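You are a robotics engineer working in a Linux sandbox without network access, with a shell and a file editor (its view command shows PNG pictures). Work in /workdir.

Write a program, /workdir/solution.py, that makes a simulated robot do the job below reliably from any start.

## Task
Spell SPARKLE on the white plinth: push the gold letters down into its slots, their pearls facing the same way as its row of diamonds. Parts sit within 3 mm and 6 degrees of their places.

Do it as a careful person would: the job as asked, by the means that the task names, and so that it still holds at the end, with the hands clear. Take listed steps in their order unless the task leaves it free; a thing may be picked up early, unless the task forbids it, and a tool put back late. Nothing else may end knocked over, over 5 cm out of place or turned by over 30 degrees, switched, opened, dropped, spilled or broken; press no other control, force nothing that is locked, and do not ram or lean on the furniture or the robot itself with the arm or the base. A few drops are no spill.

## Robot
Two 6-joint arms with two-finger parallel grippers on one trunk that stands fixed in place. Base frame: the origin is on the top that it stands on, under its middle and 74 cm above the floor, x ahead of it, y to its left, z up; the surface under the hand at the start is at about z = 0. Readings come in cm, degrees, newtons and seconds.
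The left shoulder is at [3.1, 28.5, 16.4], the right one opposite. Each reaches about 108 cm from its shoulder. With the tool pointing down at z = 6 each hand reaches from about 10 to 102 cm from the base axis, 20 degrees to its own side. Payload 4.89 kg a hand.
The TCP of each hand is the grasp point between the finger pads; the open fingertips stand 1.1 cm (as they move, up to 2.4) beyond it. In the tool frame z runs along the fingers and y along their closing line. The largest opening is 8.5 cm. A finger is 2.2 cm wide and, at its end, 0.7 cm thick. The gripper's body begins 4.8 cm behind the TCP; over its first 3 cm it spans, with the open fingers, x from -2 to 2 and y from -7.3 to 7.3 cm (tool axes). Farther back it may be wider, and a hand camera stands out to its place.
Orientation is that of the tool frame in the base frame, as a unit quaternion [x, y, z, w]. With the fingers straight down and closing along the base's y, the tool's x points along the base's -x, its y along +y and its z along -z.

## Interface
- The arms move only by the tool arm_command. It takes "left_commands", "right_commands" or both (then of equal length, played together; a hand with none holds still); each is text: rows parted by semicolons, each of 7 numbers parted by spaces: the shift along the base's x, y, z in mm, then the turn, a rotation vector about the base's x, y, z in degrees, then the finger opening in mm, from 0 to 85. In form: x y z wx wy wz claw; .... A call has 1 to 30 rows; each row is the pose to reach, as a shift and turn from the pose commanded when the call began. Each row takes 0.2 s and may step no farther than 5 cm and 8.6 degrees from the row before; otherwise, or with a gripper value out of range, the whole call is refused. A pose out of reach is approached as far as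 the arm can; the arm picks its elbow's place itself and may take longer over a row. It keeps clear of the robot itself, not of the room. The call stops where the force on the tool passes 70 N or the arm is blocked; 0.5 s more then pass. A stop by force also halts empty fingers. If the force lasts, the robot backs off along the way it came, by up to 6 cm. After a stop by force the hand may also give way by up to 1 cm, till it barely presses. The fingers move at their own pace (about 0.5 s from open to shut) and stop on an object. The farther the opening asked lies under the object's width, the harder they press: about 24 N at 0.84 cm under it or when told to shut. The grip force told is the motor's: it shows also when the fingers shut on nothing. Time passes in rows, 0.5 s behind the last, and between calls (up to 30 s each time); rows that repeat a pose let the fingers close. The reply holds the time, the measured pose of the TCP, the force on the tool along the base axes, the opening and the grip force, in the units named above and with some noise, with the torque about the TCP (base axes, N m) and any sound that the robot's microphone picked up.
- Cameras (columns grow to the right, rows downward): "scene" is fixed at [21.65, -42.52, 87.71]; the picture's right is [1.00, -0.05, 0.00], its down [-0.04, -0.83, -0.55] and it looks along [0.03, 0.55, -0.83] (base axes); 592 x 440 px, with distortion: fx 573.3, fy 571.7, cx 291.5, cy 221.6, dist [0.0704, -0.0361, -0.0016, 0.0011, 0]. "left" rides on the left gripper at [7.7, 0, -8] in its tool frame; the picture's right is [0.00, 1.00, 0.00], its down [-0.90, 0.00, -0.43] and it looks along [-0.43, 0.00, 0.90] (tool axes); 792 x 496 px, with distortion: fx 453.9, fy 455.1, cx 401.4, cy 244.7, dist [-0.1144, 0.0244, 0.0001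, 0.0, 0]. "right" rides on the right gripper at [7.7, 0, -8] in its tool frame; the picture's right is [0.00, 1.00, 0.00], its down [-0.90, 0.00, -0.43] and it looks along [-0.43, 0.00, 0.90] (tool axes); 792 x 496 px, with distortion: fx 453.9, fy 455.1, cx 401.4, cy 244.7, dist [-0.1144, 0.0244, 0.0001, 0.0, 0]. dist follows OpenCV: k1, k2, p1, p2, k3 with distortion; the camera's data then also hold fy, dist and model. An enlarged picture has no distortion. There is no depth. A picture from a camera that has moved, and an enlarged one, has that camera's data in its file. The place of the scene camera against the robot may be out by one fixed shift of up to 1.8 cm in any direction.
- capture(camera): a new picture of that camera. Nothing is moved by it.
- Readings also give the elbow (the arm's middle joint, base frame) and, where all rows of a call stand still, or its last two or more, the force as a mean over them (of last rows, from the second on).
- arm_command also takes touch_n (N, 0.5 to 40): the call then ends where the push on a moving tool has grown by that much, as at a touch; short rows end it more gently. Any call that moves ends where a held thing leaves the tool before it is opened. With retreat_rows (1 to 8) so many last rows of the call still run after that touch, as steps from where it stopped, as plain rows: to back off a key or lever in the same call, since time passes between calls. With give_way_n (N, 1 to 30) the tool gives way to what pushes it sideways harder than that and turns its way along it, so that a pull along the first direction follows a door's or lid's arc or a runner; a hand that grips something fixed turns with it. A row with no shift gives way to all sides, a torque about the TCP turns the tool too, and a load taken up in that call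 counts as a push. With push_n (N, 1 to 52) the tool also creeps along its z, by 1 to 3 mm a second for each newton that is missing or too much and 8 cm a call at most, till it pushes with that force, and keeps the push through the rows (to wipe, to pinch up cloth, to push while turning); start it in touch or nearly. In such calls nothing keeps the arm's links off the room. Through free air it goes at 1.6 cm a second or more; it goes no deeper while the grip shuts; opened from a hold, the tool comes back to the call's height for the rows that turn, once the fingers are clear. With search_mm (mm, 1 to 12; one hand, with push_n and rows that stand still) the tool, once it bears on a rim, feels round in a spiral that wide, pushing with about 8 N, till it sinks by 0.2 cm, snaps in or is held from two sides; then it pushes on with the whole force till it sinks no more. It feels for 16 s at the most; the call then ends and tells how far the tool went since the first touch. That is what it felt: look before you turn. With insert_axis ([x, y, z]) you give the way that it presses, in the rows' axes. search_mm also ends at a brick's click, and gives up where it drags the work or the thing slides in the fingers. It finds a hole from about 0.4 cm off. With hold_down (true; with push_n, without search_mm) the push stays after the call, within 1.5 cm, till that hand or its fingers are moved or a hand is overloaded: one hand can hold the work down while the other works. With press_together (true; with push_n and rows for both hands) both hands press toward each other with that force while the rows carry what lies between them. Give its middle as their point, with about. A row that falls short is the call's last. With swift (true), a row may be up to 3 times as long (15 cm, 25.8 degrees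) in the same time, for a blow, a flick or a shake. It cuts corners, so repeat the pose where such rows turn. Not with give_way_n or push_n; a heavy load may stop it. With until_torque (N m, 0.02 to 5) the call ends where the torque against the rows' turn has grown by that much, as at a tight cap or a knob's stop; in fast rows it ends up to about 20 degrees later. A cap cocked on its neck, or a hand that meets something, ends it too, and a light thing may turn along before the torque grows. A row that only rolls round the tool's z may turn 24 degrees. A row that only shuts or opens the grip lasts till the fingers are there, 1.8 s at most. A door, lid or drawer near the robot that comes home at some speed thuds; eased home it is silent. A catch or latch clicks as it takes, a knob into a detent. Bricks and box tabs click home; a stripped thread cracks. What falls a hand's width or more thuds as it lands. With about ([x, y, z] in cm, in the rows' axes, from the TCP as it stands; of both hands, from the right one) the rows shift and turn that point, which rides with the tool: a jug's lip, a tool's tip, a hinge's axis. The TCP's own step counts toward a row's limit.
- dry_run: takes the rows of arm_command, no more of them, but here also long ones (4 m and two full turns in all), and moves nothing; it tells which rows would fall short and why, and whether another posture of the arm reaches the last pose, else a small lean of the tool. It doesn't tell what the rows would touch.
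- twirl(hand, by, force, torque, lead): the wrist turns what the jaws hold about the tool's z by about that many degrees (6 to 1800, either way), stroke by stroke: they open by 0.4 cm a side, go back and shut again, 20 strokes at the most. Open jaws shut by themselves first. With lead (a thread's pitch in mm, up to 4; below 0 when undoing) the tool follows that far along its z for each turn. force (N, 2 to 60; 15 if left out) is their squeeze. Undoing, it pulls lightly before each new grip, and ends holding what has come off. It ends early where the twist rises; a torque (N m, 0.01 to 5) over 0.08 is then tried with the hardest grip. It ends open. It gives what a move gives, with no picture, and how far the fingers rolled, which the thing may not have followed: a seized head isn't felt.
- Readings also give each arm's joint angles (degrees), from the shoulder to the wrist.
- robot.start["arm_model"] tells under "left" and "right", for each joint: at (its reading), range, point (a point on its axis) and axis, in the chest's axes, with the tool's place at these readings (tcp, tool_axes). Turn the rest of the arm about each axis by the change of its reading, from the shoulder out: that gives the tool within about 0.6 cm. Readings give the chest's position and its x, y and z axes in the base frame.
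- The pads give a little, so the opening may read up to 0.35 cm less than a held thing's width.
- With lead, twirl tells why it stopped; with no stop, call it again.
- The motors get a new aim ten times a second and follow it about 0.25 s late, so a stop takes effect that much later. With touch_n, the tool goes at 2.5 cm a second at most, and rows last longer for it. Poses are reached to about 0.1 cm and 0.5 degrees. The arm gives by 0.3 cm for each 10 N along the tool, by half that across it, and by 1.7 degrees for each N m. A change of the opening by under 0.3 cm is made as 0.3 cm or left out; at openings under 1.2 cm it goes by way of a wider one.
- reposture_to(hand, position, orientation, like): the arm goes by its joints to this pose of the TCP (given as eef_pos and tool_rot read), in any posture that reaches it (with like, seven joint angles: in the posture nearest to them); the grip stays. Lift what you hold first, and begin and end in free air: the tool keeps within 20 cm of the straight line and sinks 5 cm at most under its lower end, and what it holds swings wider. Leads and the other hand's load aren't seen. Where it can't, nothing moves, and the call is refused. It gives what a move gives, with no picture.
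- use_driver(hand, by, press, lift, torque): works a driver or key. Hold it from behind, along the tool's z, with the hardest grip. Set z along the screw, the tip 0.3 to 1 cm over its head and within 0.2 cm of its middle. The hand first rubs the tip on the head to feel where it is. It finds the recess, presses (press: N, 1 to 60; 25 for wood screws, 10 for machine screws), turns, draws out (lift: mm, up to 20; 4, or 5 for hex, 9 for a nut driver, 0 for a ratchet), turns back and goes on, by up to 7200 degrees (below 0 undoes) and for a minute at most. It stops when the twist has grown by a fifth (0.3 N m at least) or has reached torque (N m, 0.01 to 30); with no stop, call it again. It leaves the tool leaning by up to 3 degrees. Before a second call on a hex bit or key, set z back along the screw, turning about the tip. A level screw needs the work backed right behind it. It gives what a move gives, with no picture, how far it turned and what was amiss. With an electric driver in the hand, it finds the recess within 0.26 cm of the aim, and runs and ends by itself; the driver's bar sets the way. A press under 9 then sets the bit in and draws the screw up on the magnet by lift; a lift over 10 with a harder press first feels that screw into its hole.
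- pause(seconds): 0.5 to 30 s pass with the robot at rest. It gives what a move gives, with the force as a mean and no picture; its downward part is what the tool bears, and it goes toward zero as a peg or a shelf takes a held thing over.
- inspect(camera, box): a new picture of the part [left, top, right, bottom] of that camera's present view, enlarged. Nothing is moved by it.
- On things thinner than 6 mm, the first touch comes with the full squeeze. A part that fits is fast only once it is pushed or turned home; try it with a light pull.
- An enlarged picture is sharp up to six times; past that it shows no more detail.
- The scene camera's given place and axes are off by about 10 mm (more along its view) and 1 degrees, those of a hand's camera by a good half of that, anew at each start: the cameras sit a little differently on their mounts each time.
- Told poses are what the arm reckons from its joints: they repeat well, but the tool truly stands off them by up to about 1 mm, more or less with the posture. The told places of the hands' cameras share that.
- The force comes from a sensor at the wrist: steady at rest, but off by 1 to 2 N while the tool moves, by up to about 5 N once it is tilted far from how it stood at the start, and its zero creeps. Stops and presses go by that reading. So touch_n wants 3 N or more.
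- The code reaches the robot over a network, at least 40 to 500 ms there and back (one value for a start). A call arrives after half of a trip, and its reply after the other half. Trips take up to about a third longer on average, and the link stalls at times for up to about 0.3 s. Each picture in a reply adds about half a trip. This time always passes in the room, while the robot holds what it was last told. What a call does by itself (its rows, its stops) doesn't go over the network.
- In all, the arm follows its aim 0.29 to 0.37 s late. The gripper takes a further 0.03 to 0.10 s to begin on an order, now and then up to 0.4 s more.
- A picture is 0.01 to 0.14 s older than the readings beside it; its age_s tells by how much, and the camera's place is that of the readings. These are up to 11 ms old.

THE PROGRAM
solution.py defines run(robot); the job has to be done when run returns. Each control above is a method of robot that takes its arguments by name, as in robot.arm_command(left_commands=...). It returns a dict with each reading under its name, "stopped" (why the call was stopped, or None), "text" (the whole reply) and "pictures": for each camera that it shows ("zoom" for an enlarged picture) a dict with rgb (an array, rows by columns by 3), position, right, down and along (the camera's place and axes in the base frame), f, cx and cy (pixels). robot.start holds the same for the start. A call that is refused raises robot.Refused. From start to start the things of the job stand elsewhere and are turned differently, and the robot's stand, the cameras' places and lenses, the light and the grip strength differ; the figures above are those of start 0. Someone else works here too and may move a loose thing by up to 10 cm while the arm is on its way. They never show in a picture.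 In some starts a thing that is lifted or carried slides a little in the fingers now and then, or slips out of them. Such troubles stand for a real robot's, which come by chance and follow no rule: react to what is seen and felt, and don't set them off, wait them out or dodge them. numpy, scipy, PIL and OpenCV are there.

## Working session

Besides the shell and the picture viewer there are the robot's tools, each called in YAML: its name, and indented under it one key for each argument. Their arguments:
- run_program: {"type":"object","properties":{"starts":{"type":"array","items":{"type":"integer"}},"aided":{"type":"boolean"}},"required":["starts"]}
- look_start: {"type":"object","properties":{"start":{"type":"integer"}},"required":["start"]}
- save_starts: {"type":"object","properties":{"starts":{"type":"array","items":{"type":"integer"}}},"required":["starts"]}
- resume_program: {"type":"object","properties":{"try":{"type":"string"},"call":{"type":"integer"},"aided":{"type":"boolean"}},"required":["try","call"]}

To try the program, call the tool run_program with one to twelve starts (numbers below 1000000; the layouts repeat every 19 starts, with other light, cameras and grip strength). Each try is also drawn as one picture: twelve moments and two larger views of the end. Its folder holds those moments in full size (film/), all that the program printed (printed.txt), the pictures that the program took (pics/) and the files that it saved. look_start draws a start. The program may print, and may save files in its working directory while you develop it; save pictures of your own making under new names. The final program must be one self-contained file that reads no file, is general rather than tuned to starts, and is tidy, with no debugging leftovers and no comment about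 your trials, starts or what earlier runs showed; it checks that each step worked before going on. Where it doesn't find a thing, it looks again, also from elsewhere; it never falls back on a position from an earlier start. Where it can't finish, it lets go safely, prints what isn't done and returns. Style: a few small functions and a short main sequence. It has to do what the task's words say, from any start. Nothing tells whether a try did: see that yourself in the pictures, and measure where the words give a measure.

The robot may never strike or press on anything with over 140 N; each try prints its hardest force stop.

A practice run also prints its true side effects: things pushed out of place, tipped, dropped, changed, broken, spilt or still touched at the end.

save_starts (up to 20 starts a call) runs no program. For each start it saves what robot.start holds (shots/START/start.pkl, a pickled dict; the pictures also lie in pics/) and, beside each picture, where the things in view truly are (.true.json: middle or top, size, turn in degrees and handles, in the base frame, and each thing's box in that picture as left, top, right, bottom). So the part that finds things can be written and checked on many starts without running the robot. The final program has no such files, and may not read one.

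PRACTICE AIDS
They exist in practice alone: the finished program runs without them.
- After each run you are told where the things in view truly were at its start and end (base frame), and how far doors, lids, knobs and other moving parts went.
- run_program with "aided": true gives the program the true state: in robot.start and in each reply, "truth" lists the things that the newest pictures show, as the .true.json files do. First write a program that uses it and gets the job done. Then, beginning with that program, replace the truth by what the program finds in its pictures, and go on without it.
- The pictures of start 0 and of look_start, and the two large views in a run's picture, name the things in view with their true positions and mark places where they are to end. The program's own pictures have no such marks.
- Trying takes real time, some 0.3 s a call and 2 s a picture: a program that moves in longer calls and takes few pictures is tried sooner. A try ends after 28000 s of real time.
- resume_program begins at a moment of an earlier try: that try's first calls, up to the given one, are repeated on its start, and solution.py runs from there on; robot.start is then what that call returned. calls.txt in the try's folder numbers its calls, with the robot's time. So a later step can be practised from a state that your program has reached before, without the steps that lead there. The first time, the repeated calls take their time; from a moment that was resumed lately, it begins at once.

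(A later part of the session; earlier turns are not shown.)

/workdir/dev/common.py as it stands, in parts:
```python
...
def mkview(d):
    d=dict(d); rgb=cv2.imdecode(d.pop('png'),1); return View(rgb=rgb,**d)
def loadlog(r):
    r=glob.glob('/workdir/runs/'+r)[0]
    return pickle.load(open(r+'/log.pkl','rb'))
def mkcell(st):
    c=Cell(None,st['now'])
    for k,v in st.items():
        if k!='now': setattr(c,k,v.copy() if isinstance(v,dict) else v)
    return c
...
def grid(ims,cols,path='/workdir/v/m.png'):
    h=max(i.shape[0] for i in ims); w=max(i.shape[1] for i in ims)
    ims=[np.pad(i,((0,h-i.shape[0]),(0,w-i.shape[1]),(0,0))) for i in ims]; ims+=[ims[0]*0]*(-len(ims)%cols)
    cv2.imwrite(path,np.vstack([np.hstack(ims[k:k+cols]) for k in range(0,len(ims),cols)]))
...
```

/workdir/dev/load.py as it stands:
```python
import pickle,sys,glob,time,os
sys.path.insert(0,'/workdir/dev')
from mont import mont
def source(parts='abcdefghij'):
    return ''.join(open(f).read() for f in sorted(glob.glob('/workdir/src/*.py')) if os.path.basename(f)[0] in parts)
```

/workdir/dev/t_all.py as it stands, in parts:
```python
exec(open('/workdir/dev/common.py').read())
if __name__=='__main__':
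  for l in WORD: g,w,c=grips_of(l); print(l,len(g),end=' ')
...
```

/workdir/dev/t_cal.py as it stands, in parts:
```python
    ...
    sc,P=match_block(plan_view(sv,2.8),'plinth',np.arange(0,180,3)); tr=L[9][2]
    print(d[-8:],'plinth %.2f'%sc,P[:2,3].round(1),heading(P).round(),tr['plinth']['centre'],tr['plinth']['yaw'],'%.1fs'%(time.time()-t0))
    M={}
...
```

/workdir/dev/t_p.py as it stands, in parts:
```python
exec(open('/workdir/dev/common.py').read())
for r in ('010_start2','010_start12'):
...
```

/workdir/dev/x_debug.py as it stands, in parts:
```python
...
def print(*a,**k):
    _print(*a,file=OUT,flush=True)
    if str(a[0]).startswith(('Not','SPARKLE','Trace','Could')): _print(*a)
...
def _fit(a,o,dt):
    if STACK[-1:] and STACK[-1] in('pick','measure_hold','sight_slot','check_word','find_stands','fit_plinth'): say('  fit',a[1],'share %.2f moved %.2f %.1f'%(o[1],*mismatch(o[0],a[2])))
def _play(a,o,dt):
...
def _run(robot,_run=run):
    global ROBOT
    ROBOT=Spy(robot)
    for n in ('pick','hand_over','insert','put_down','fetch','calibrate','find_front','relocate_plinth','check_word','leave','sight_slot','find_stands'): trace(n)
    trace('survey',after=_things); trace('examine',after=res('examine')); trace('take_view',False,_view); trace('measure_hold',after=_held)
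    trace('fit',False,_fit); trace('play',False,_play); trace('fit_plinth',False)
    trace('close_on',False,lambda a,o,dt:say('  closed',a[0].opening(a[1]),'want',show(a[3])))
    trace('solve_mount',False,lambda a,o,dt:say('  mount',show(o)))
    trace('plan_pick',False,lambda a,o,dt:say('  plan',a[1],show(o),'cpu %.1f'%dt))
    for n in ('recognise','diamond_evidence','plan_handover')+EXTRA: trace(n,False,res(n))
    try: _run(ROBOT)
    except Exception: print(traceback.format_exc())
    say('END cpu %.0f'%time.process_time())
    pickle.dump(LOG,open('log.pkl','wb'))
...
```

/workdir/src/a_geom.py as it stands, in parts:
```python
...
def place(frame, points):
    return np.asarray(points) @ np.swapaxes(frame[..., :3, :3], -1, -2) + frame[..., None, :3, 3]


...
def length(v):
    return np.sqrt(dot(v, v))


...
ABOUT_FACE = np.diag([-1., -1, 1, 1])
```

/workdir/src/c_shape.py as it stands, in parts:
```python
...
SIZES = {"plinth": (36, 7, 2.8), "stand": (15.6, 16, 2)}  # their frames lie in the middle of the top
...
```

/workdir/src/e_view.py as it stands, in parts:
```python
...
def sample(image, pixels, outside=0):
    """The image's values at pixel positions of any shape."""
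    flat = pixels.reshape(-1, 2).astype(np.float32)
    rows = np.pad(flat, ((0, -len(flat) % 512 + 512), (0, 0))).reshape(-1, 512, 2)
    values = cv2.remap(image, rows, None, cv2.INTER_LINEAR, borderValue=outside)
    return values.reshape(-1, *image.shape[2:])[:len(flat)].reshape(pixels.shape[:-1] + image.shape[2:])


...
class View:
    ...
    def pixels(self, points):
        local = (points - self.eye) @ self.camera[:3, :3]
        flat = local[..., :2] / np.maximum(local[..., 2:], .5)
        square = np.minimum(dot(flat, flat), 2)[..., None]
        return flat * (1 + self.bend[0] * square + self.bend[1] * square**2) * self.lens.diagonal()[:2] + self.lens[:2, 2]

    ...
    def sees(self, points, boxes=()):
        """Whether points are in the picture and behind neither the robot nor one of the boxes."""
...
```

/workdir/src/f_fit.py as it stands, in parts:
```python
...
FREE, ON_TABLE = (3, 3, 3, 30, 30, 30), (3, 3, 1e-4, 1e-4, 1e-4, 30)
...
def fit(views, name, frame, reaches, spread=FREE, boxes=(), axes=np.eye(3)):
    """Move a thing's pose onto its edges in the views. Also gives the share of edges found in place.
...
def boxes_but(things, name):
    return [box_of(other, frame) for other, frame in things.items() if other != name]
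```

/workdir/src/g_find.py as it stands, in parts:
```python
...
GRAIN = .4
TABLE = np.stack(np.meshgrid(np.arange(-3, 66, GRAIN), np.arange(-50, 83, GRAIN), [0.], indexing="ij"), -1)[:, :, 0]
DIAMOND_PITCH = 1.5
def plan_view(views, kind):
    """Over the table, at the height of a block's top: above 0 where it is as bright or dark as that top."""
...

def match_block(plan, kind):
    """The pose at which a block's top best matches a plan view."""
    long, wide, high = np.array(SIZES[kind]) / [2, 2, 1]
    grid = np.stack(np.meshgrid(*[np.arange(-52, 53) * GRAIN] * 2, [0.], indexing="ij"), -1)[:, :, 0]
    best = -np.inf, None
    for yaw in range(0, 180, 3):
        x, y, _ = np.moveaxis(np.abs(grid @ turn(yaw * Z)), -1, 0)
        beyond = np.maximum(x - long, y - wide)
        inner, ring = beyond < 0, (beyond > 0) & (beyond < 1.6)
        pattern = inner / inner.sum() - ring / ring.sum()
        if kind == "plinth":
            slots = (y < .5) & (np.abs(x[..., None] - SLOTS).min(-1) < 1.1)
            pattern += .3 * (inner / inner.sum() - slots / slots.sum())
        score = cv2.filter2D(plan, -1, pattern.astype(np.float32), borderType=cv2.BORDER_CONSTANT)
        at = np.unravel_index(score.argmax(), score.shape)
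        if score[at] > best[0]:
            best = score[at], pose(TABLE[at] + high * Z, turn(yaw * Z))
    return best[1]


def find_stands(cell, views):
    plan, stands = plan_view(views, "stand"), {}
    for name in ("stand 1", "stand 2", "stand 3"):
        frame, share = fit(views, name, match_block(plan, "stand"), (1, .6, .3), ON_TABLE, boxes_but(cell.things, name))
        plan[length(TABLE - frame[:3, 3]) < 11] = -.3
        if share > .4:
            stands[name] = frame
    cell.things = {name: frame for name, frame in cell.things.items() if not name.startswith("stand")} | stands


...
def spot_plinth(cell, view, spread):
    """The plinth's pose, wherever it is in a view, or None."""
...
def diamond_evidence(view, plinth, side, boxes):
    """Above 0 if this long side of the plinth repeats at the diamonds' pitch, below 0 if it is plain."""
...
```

```bash
cd /workdir; for s in 12 7; do python3 - <<EOF
import re
T=[(int(l.split()[0]),float(l.split()[1]),l.split()[3]) for l in open('runs/010_start$s/calls.txt')]
print([(b[0],round(b[1]-a[1]),b[2][:3]) for a,b in zip(T,T[1:]) if b[1]-a[1]>14])
EOF
done; grep -E "^ (16[0-9]|17[0-9]|25[0-9]) " runs/010_start12/printed.txt | cut -c1-150 | head -50
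```

```text
[(147, 34, 'arm'), (232, 33, 'arm'), (289, 35, 'arm'), (303, 36, 'arm')]
[(681, 34, 'arm'), (684, 35, 'arm')]
 162  498.0   > measure_hold left [2]
 162  498.0      fit S share 0.97 moved 0.07 1.2
 162  498.0     held S at [44.39, -6.83, 18.76] yaw 67.1 tilt 40 | true [44.5, -6.9, 18.8] 67.0 40 grip P([-0.04, 1.7, 0.31] r[68.8, -68.5, 69.2]) ope
 165  505.2     closed 1.2 want 1.20
 167  509.3  > insert right
 169  520.3  > insert right
 169  520.3  > insert right
 169  520.3  > insert right
 169  520.3  > insert right
 169  520.3  > insert right
 169  520.3  > put_down right
 172  534.0    STOP stopped in row 11 (right hand): the force on the tool changed by as much as was asked; the commanded pose now lies on the row's li
 174  538.0  > survey
 250  817.3      fit S share 0.96 moved 0.07 0.1
 253  824.3      closed 1.2 want 1.20
 255  828.2  > insert right
 255  828.2  > insert right
 255  828.2  > insert right
 255  828.2  > insert right
 255  828.2  > insert right
 255  828.2  > insert right
 255  828.2  > insert right
 255  828.2  > put_down right
 258  839.9    STOP stopped in row 11 (right hand): the force on the tool changed by as much as was asked; the commanded pose now lies on the row's li
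```

```bash
cd /workdir/dev; cat > t_st.py <<'EOF'
exec(open('/workdir/dev/common.py').read())
src=source('g'); exec(src[src.index('def match_block'):src.index('def find_stands')].replace('return best[1]','return best'))
def surveys(L):
    cur=None
    for e in L:
        if e[0]=='state' and e[2]=='survey': cur=[]
        if e[0]=='view' and e[2]==('survey',): cur.append(e)
        if e[0]=='state' and e[2]=='find_stands':
            c=mkcell(e[3]); V=[mkview(x[3]) for x in cur]
            for v in V: v.camera=v.told@c.mount[v.hand]
            yield e[1],c,V
if __name__=='__main__':
  for r in sys.argv[1:]:
    for k,(n,c,V) in enumerate(surveys(loadlog(r))):
        if k%3: continue
        plan=plan_view(V,'stand'); out=[]
        for i in range(3):
            sc,f=match_block(plan,'stand'); f,sh=fit(V,'stand',f,(1,.6,.3),ON_TABLE,[b for nn,b in zip(c.things,boxes_but(c.things,None)) if not nn.startswith('stand')])
            ins=sample(plan,((place(f,np.stack(np.meshgrid(np.arange(-7,8.),np.arange(-7,8.),[0.]),-1).reshape(-1,3))[:,:2]-TABLE[0,0,:2])/GRAIN)[:,::-1]).mean()
            plan[length(TABLE-f[:3,3])<11]=-.3; out.append('%s sc %.2f in %.2f sh %.2f'%(f[:2,3].round(1),sc,ins,sh))
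        print(r,n,len(V),*out,'plinth %.2f'%match_block(plan_view(V,'plinth'),'plinth')[0],flush=True)
EOF
python3 t_st.py 010_start{0,1,2,3,7,12}
```

```text
010_start0 37 10 [ 26.9 -12.6] sc 0.59 in 0.50 sh 0.63 [26.4 48. ] sc 0.58 in 0.49 sh 0.68 [ 6.7 29.7] sc 0.31 in 0.16 sh 0.13 plinth 0.77
010_start0 475 10 [26.5 50. ] sc 0.67 in 0.51 sh 0.72 [ 26.9 -12.7] sc 0.63 in 0.58 sh 0.63 [ 6.4 26.6] sc 0.34 in 0.18 sh 0.13 plinth 0.50
010_start1 40 10 [27.2 46.4] sc 0.64 in 0.53 sh 0.34 [ 27.2 -12.5] sc 0.57 in 0.51 sh 0.79 [ 9.7 28.7] sc 0.42 in 0.16 sh 0.11 plinth 0.65
010_start2 40 10 [ 31.8 -12.5] sc 0.61 in 0.56 sh 0.70 [31.9 46.6] sc 0.58 in 0.50 sh 0.73 [ 9.4 28.2] sc 0.40 in 0.20 sh 0.14 plinth 0.70
010_start2 262 10 [ 31.8 -12.5] sc 0.63 in 0.53 sh 0.76 [31.6 46.5] sc 0.60 in 0.48 sh 0.60 [ 9.  26.7] sc 0.24 in 0.12 sh 0.12 plinth 0.69
010_start3 38 10 [ 27.1 -17.5] sc 0.56 in 0.56 sh 0.87 [28.1 43. ] sc 0.54 in 0.45 sh 0.85 [59.4 75.4] sc 0.37 in 0.32 sh 0.08 plinth 0.77
010_start3 418 10 [28.1 42.7] sc 0.59 in 0.47 sh 0.48 [ 27.1 -17.5] sc 0.58 in 0.55 sh 0.90 [58.9 75.5] sc 0.44 in 0.44 sh 0.12 plinth 0.51
010_start3 522 10 [28.1 43.1] sc 0.59 in 0.44 sh 0.90 [ 27.1 -17.5] sc 0.56 in 0.60 sh 0.92 [58.4 75.4] sc 0.41 in 0.37 sh 0.07 plinth 0.48
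010_start3 655 10 [ 27.1 -17.5] sc 0.60 in 0.56 sh 0.95 [28.  42.6] sc 0.60 in 0.50 sh 0.67 [59.  75.4] sc 0.44 in 0.44 sh 0.11 plinth 0.51
010_start3 799 10 [28. 43.] sc 0.59 in 0.47 sh 0.87 [ 27.1 -17.5] sc 0.59 in 0.55 sh 0.90 [58.9 75.3] sc 0.45 in 0.44 sh 0.11 plinth 0.53
010_start3 927 10 [28. 43.] sc 0.60 in 0.46 sh 0.76 [ 27.1 -17.5] sc 0.59 in 0.54 sh 0.85 [59.1 75.3] sc 0.45 in 0.45 sh 0.15 plinth 0.50
010_start3 1044 10 [ 27.1 -17.5] sc 0.63 in 0.59 sh 0.90 [28.1 43. ] sc 0.58 in 0.50 sh 0.88 [58.4 75.5] sc 0.38 in 0.32 sh 0.05 plinth 0.46
010_start7 38 10 [ 32.  -12.4] sc 0.57 in 0.54 sh 0.73 [32.  46.4] sc 0.57 in 0.50 sh 0.33 [ 7.5 28.2] sc 0.41 in 0.27 sh 0.08 plinth 0.71
010_start7 366 10 [ 32.  -12.4] sc 0.70 in 0.55 sh 0.85 [32.2 46.6] sc 0.63 in 0.48 sh 0.85 [10.9 28. ] sc 0.28 in 0.17 sh 0.09 plinth 0.58
010_start7 484 10 [ 32.  -12.4] sc 0.67 in 0.57 sh 0.83 [32.1 46.1] sc 0.65 in 0.50 sh 0.63 [ 9.2 28.8] sc 0.47 in 0.29 sh 0.12 plinth 0.56
010_start7 676 10 [ 32.1 -12.5] sc 0.72 in 0.55 sh 0.71 [32.2 46.4] sc 0.64 in 0.54 sh 0.84 [ 7.3 28.8] sc 0.31 in 0.06 sh 0.07 plinth 0.50
010_start7 814 10 [ 32.1 -12.5] sc 0.66 in 0.58 sh 0.86 [32.  46.3] sc 0.65 in 0.51 sh 0.51 [ 7.  29.5] sc 0.32 in 0.12 sh 0.10 plinth 0.55
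010_start12 40 10 [31.8 46.6] sc 0.61 in 0.48 sh 0.48 [ 31.8 -12.8] sc 0.53 in 0.52 sh 0.59 [ 8.8 32.2] sc 0.20 in 0.04 sh 0.13 plinth 0.61
010_start12 282 10 [ 31.9 -12.5] sc 0.61 in 0.48 sh 0.81 [31.9 46.4] sc 0.58 in 0.48 sh 0.46 [ 8.5 30.9] sc 0.40 in 0.14 sh 0.12 plinth 0.69
```

```bash
cd /workdir/dev; cat > t_p.py <<'EOF'
exec(open('/workdir/dev/common.py').read())
ims=[]
for r in ('010_start12','010_start0','010_start1','010_start7','010_start2'):
  L=loadlog(r)
  for e in [e for e in L if e[0]=='view' and 'find_front' in e[2]][:2]:
    v=mkview(e[3]); c=mkcell(e[4]); P=spot_plinth(c,v,ON_TABLE); side=np.sign((v.eye-P[:3,3])@P[:3,1])
    x,z=np.meshgrid(np.arange(-18,18,.025),np.arange(.5,-3.3,-.025)); im=sample(v.rgb,v.pixels(place(P,np.stack([x,0*x+side*3.5,z],-1))))[:,:,::-1].copy()
    cv2.putText(im,'%s %.1f'%(r,diamond_evidence(v,P,side,boxes_but(c.things,'plinth'))),(5,15),0,.5,(0,255,0)); ims.append(im)
grid(ims,1)
EOF
python3 t_p.py
```

```text
(no output)
```

View /workdir/v/m.png

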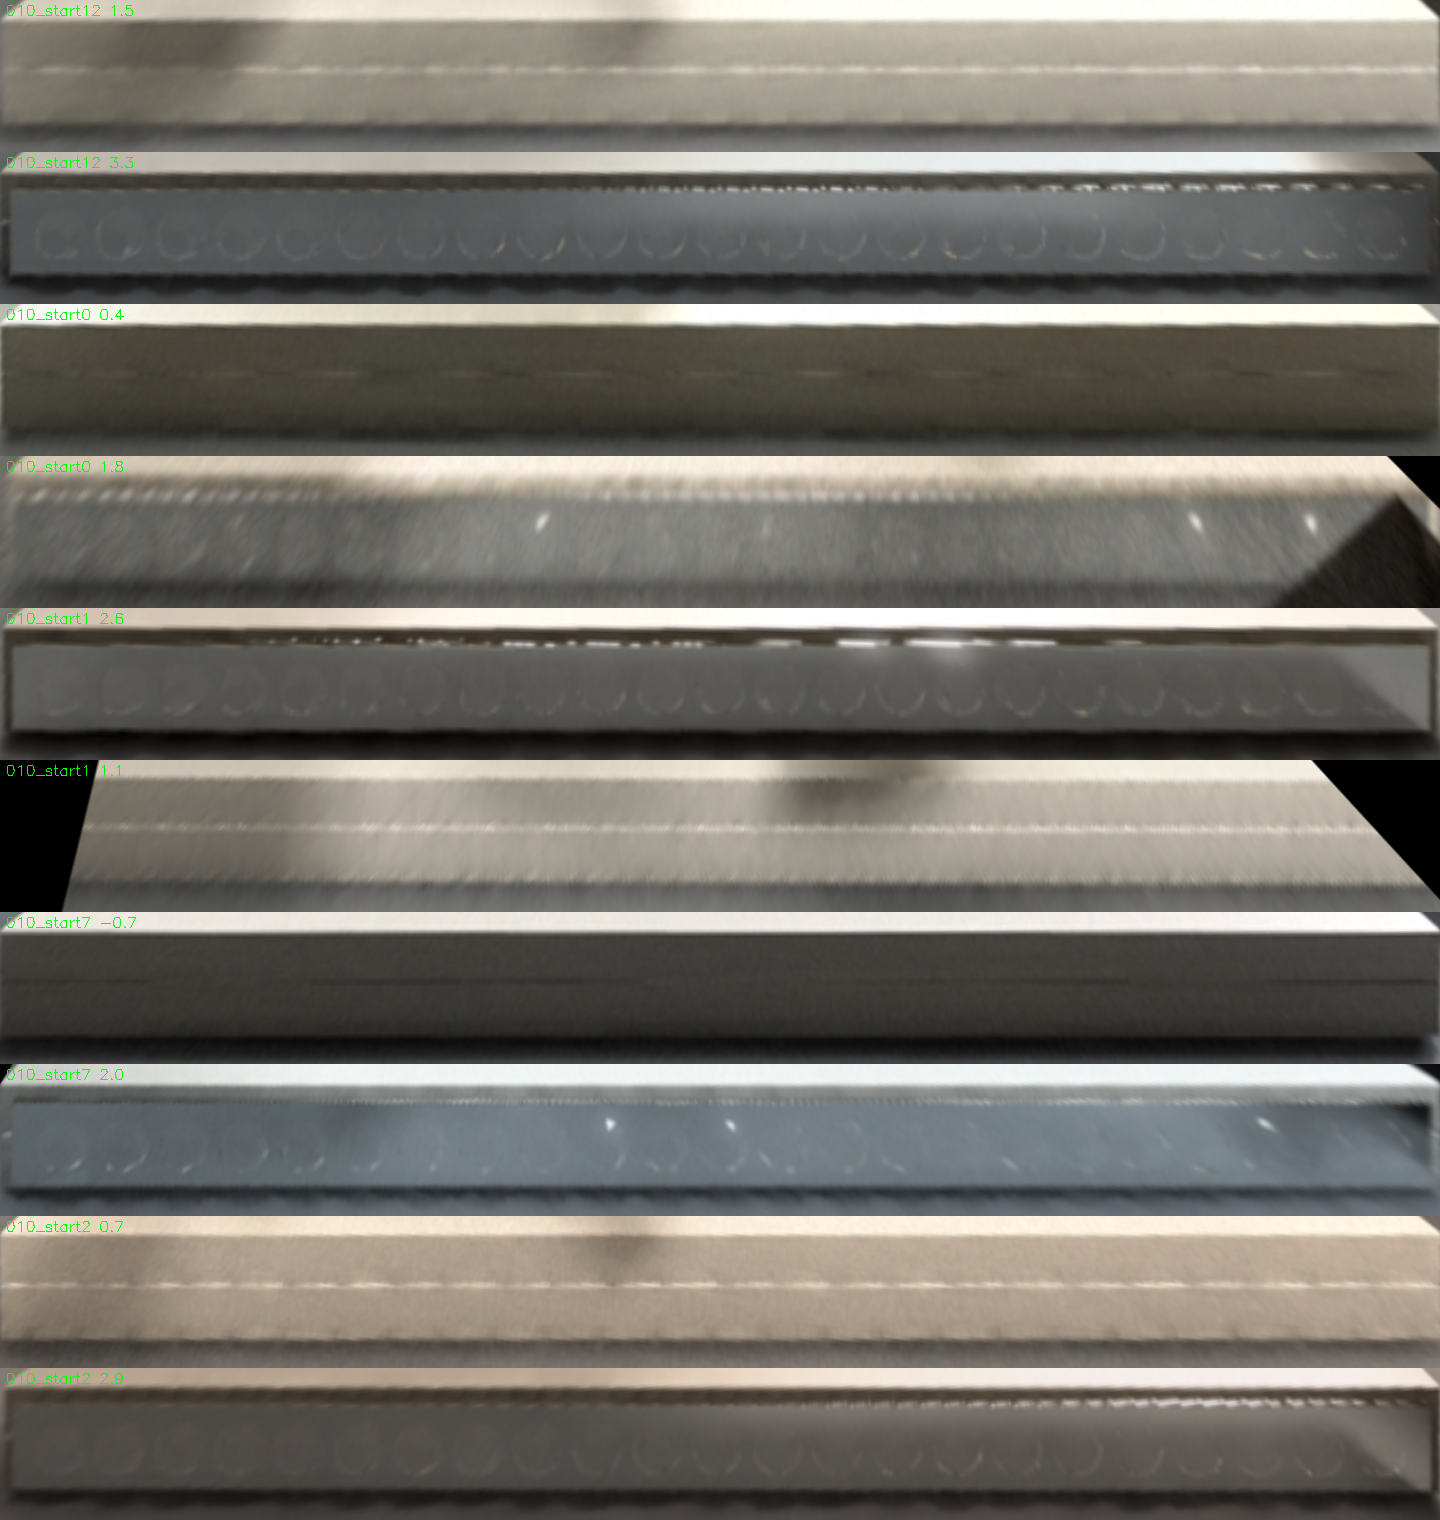

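```bash
cd /workdir/dev; cat > t_d.py <<'EOF'
exec(open('/workdir/dev/common.py').read())
def cues(view,plinth,side,boxes):
    x, z = np.meshgrid(np.arange(-16.5, 16.5, .05), np.arange(-2.35, -.6, .05))
    points = place(plinth, np.stack([x, 0 * x + side * SIZES["plinth"][1] / 2, z], -1))
    seen = view.sees(points[::11].reshape(-1, 3), boxes).reshape(-1, x.shape[1]).all(0)
    if seen.sum()*.05<6: return None
    pix=view.pixels(points)
    light = np.log(sample(view.light, pix) + 10)
    ripple = np.clip(light - ndimage.gaussian_filter1d(light, 6), -.08, .08) * ndimage.minimum_filter1d(seen, 30)
    def power(waves): return (np.abs(ripple @ np.exp(2j * np.pi * np.outer(x[0], waves) / DIAMOND_PITCH))**2).mean(1)
    a,b=power([1,2,3,4]),power([1.3,1.5,1.7,2.3,2.5,2.7,3.3,3.5,3.7])
    t=sample(view.warmth,pix)/(sample(view.light,pix)+5)
    return np.log(a.mean()/b.mean()), np.median(np.log(a/b)), np.mean(np.log(a/b)), np.median(t[:,seen]), length(view.eye-plinth[:3,3])
R=[]
for r in sorted(glob.glob('/workdir/runs/0[01]*_start*')):
    r=r.split('/')[-1]
    if int(r[:3])<9 or not os.path.exists('/workdir/runs/%s/log.pkl'%r): continue
    L=loadlog(r); last=[e for e in L if e[0]=='state'][-1][3]
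    for e in [e for e in L if e[0]=='view' and ('find_front' in e[2] or 'calibrate' in e[2] and len(sys.argv)>1)]:
        v=mkview(e[3]); c=mkcell(e[4]); v.camera=v.told@last['mount'][v.hand]; P=spot_plinth(c,v,ON_TABLE)
        if P is None: continue
        if P[:3,0]@last['things']['plinth'][:3,0]<0: P=P@ABOUT_FACE
        y=(v.eye-P[:3,3])@P[:3,1]
        if abs(y)<12: continue
        q=cues(v,P,np.sign(y),boxes_but(c.things,'plinth'))
        if q: R.append((y<0,r,e[2][-1],np.round(q,2)))
for x in sorted(R,key=lambda x:x[:2]): print(*x)
EOF
python3 t_d.py
```

```text
False 009_start3 find_front [-0.6  -0.31 -0.38  0.18 25.61]
False 009_start4 find_front [-0.3  -0.48 -0.44  0.15 24.55]
False 010_start0 find_front [ 1.11  0.61  0.54  0.15 25.91]
False 010_start0 find_front [ 0.03  0.1  -0.03  0.15 27.66]
False 010_start1 find_front [ 1.38  1.16  1.36  0.07 25.09]
False 010_start12 find_front [ 2.29  1.04  1.04  0.1  25.26]
False 010_start12 find_front [ 1.84  0.33  0.6   0.1  26.46]
False 010_start2 find_front [ 1.21  0.71  0.55  0.08 25.98]
False 010_start3 find_front [-0.17 -0.28 -0.21  0.18 25.62]
False 010_start7 find_front [-0.17 -0.19 -0.26  0.13 25.17]
True 009_start3 find_front [ 2.84  2.64  2.28 -0.   25.9 ]
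True 009_start4 find_front [ 3.03  3.12  2.78  0.   31.01]
True 010_start0 find_front [ 2.41  2.42  2.27  0.   25.49]
True 010_start1 find_front [3.860e+00 3.570e+00 3.200e+00 1.000e-02 2.667e+01]
True 010_start1 find_front [ 3.49  3.32  2.91  0.   28.37]
True 010_start12 find_front [ 3.530e+00  3.630e+00  2.880e+00 -1.000e-02  2.577e+01]
True 010_start12 find_front [ 3.550e+00  2.840e+00  2.690e+00 -1.000e-02  2.764e+01]
True 010_start2 find_front [ 3.24  2.94  2.52  0.   25.4 ]
True 010_start3 find_front [ 2.66  2.51  2.07 -0.   25.89]
True 010_start7 find_front [ 2.520e+00  2.690e+00  2.390e+00 -2.000e-02  2.448e+01]
```

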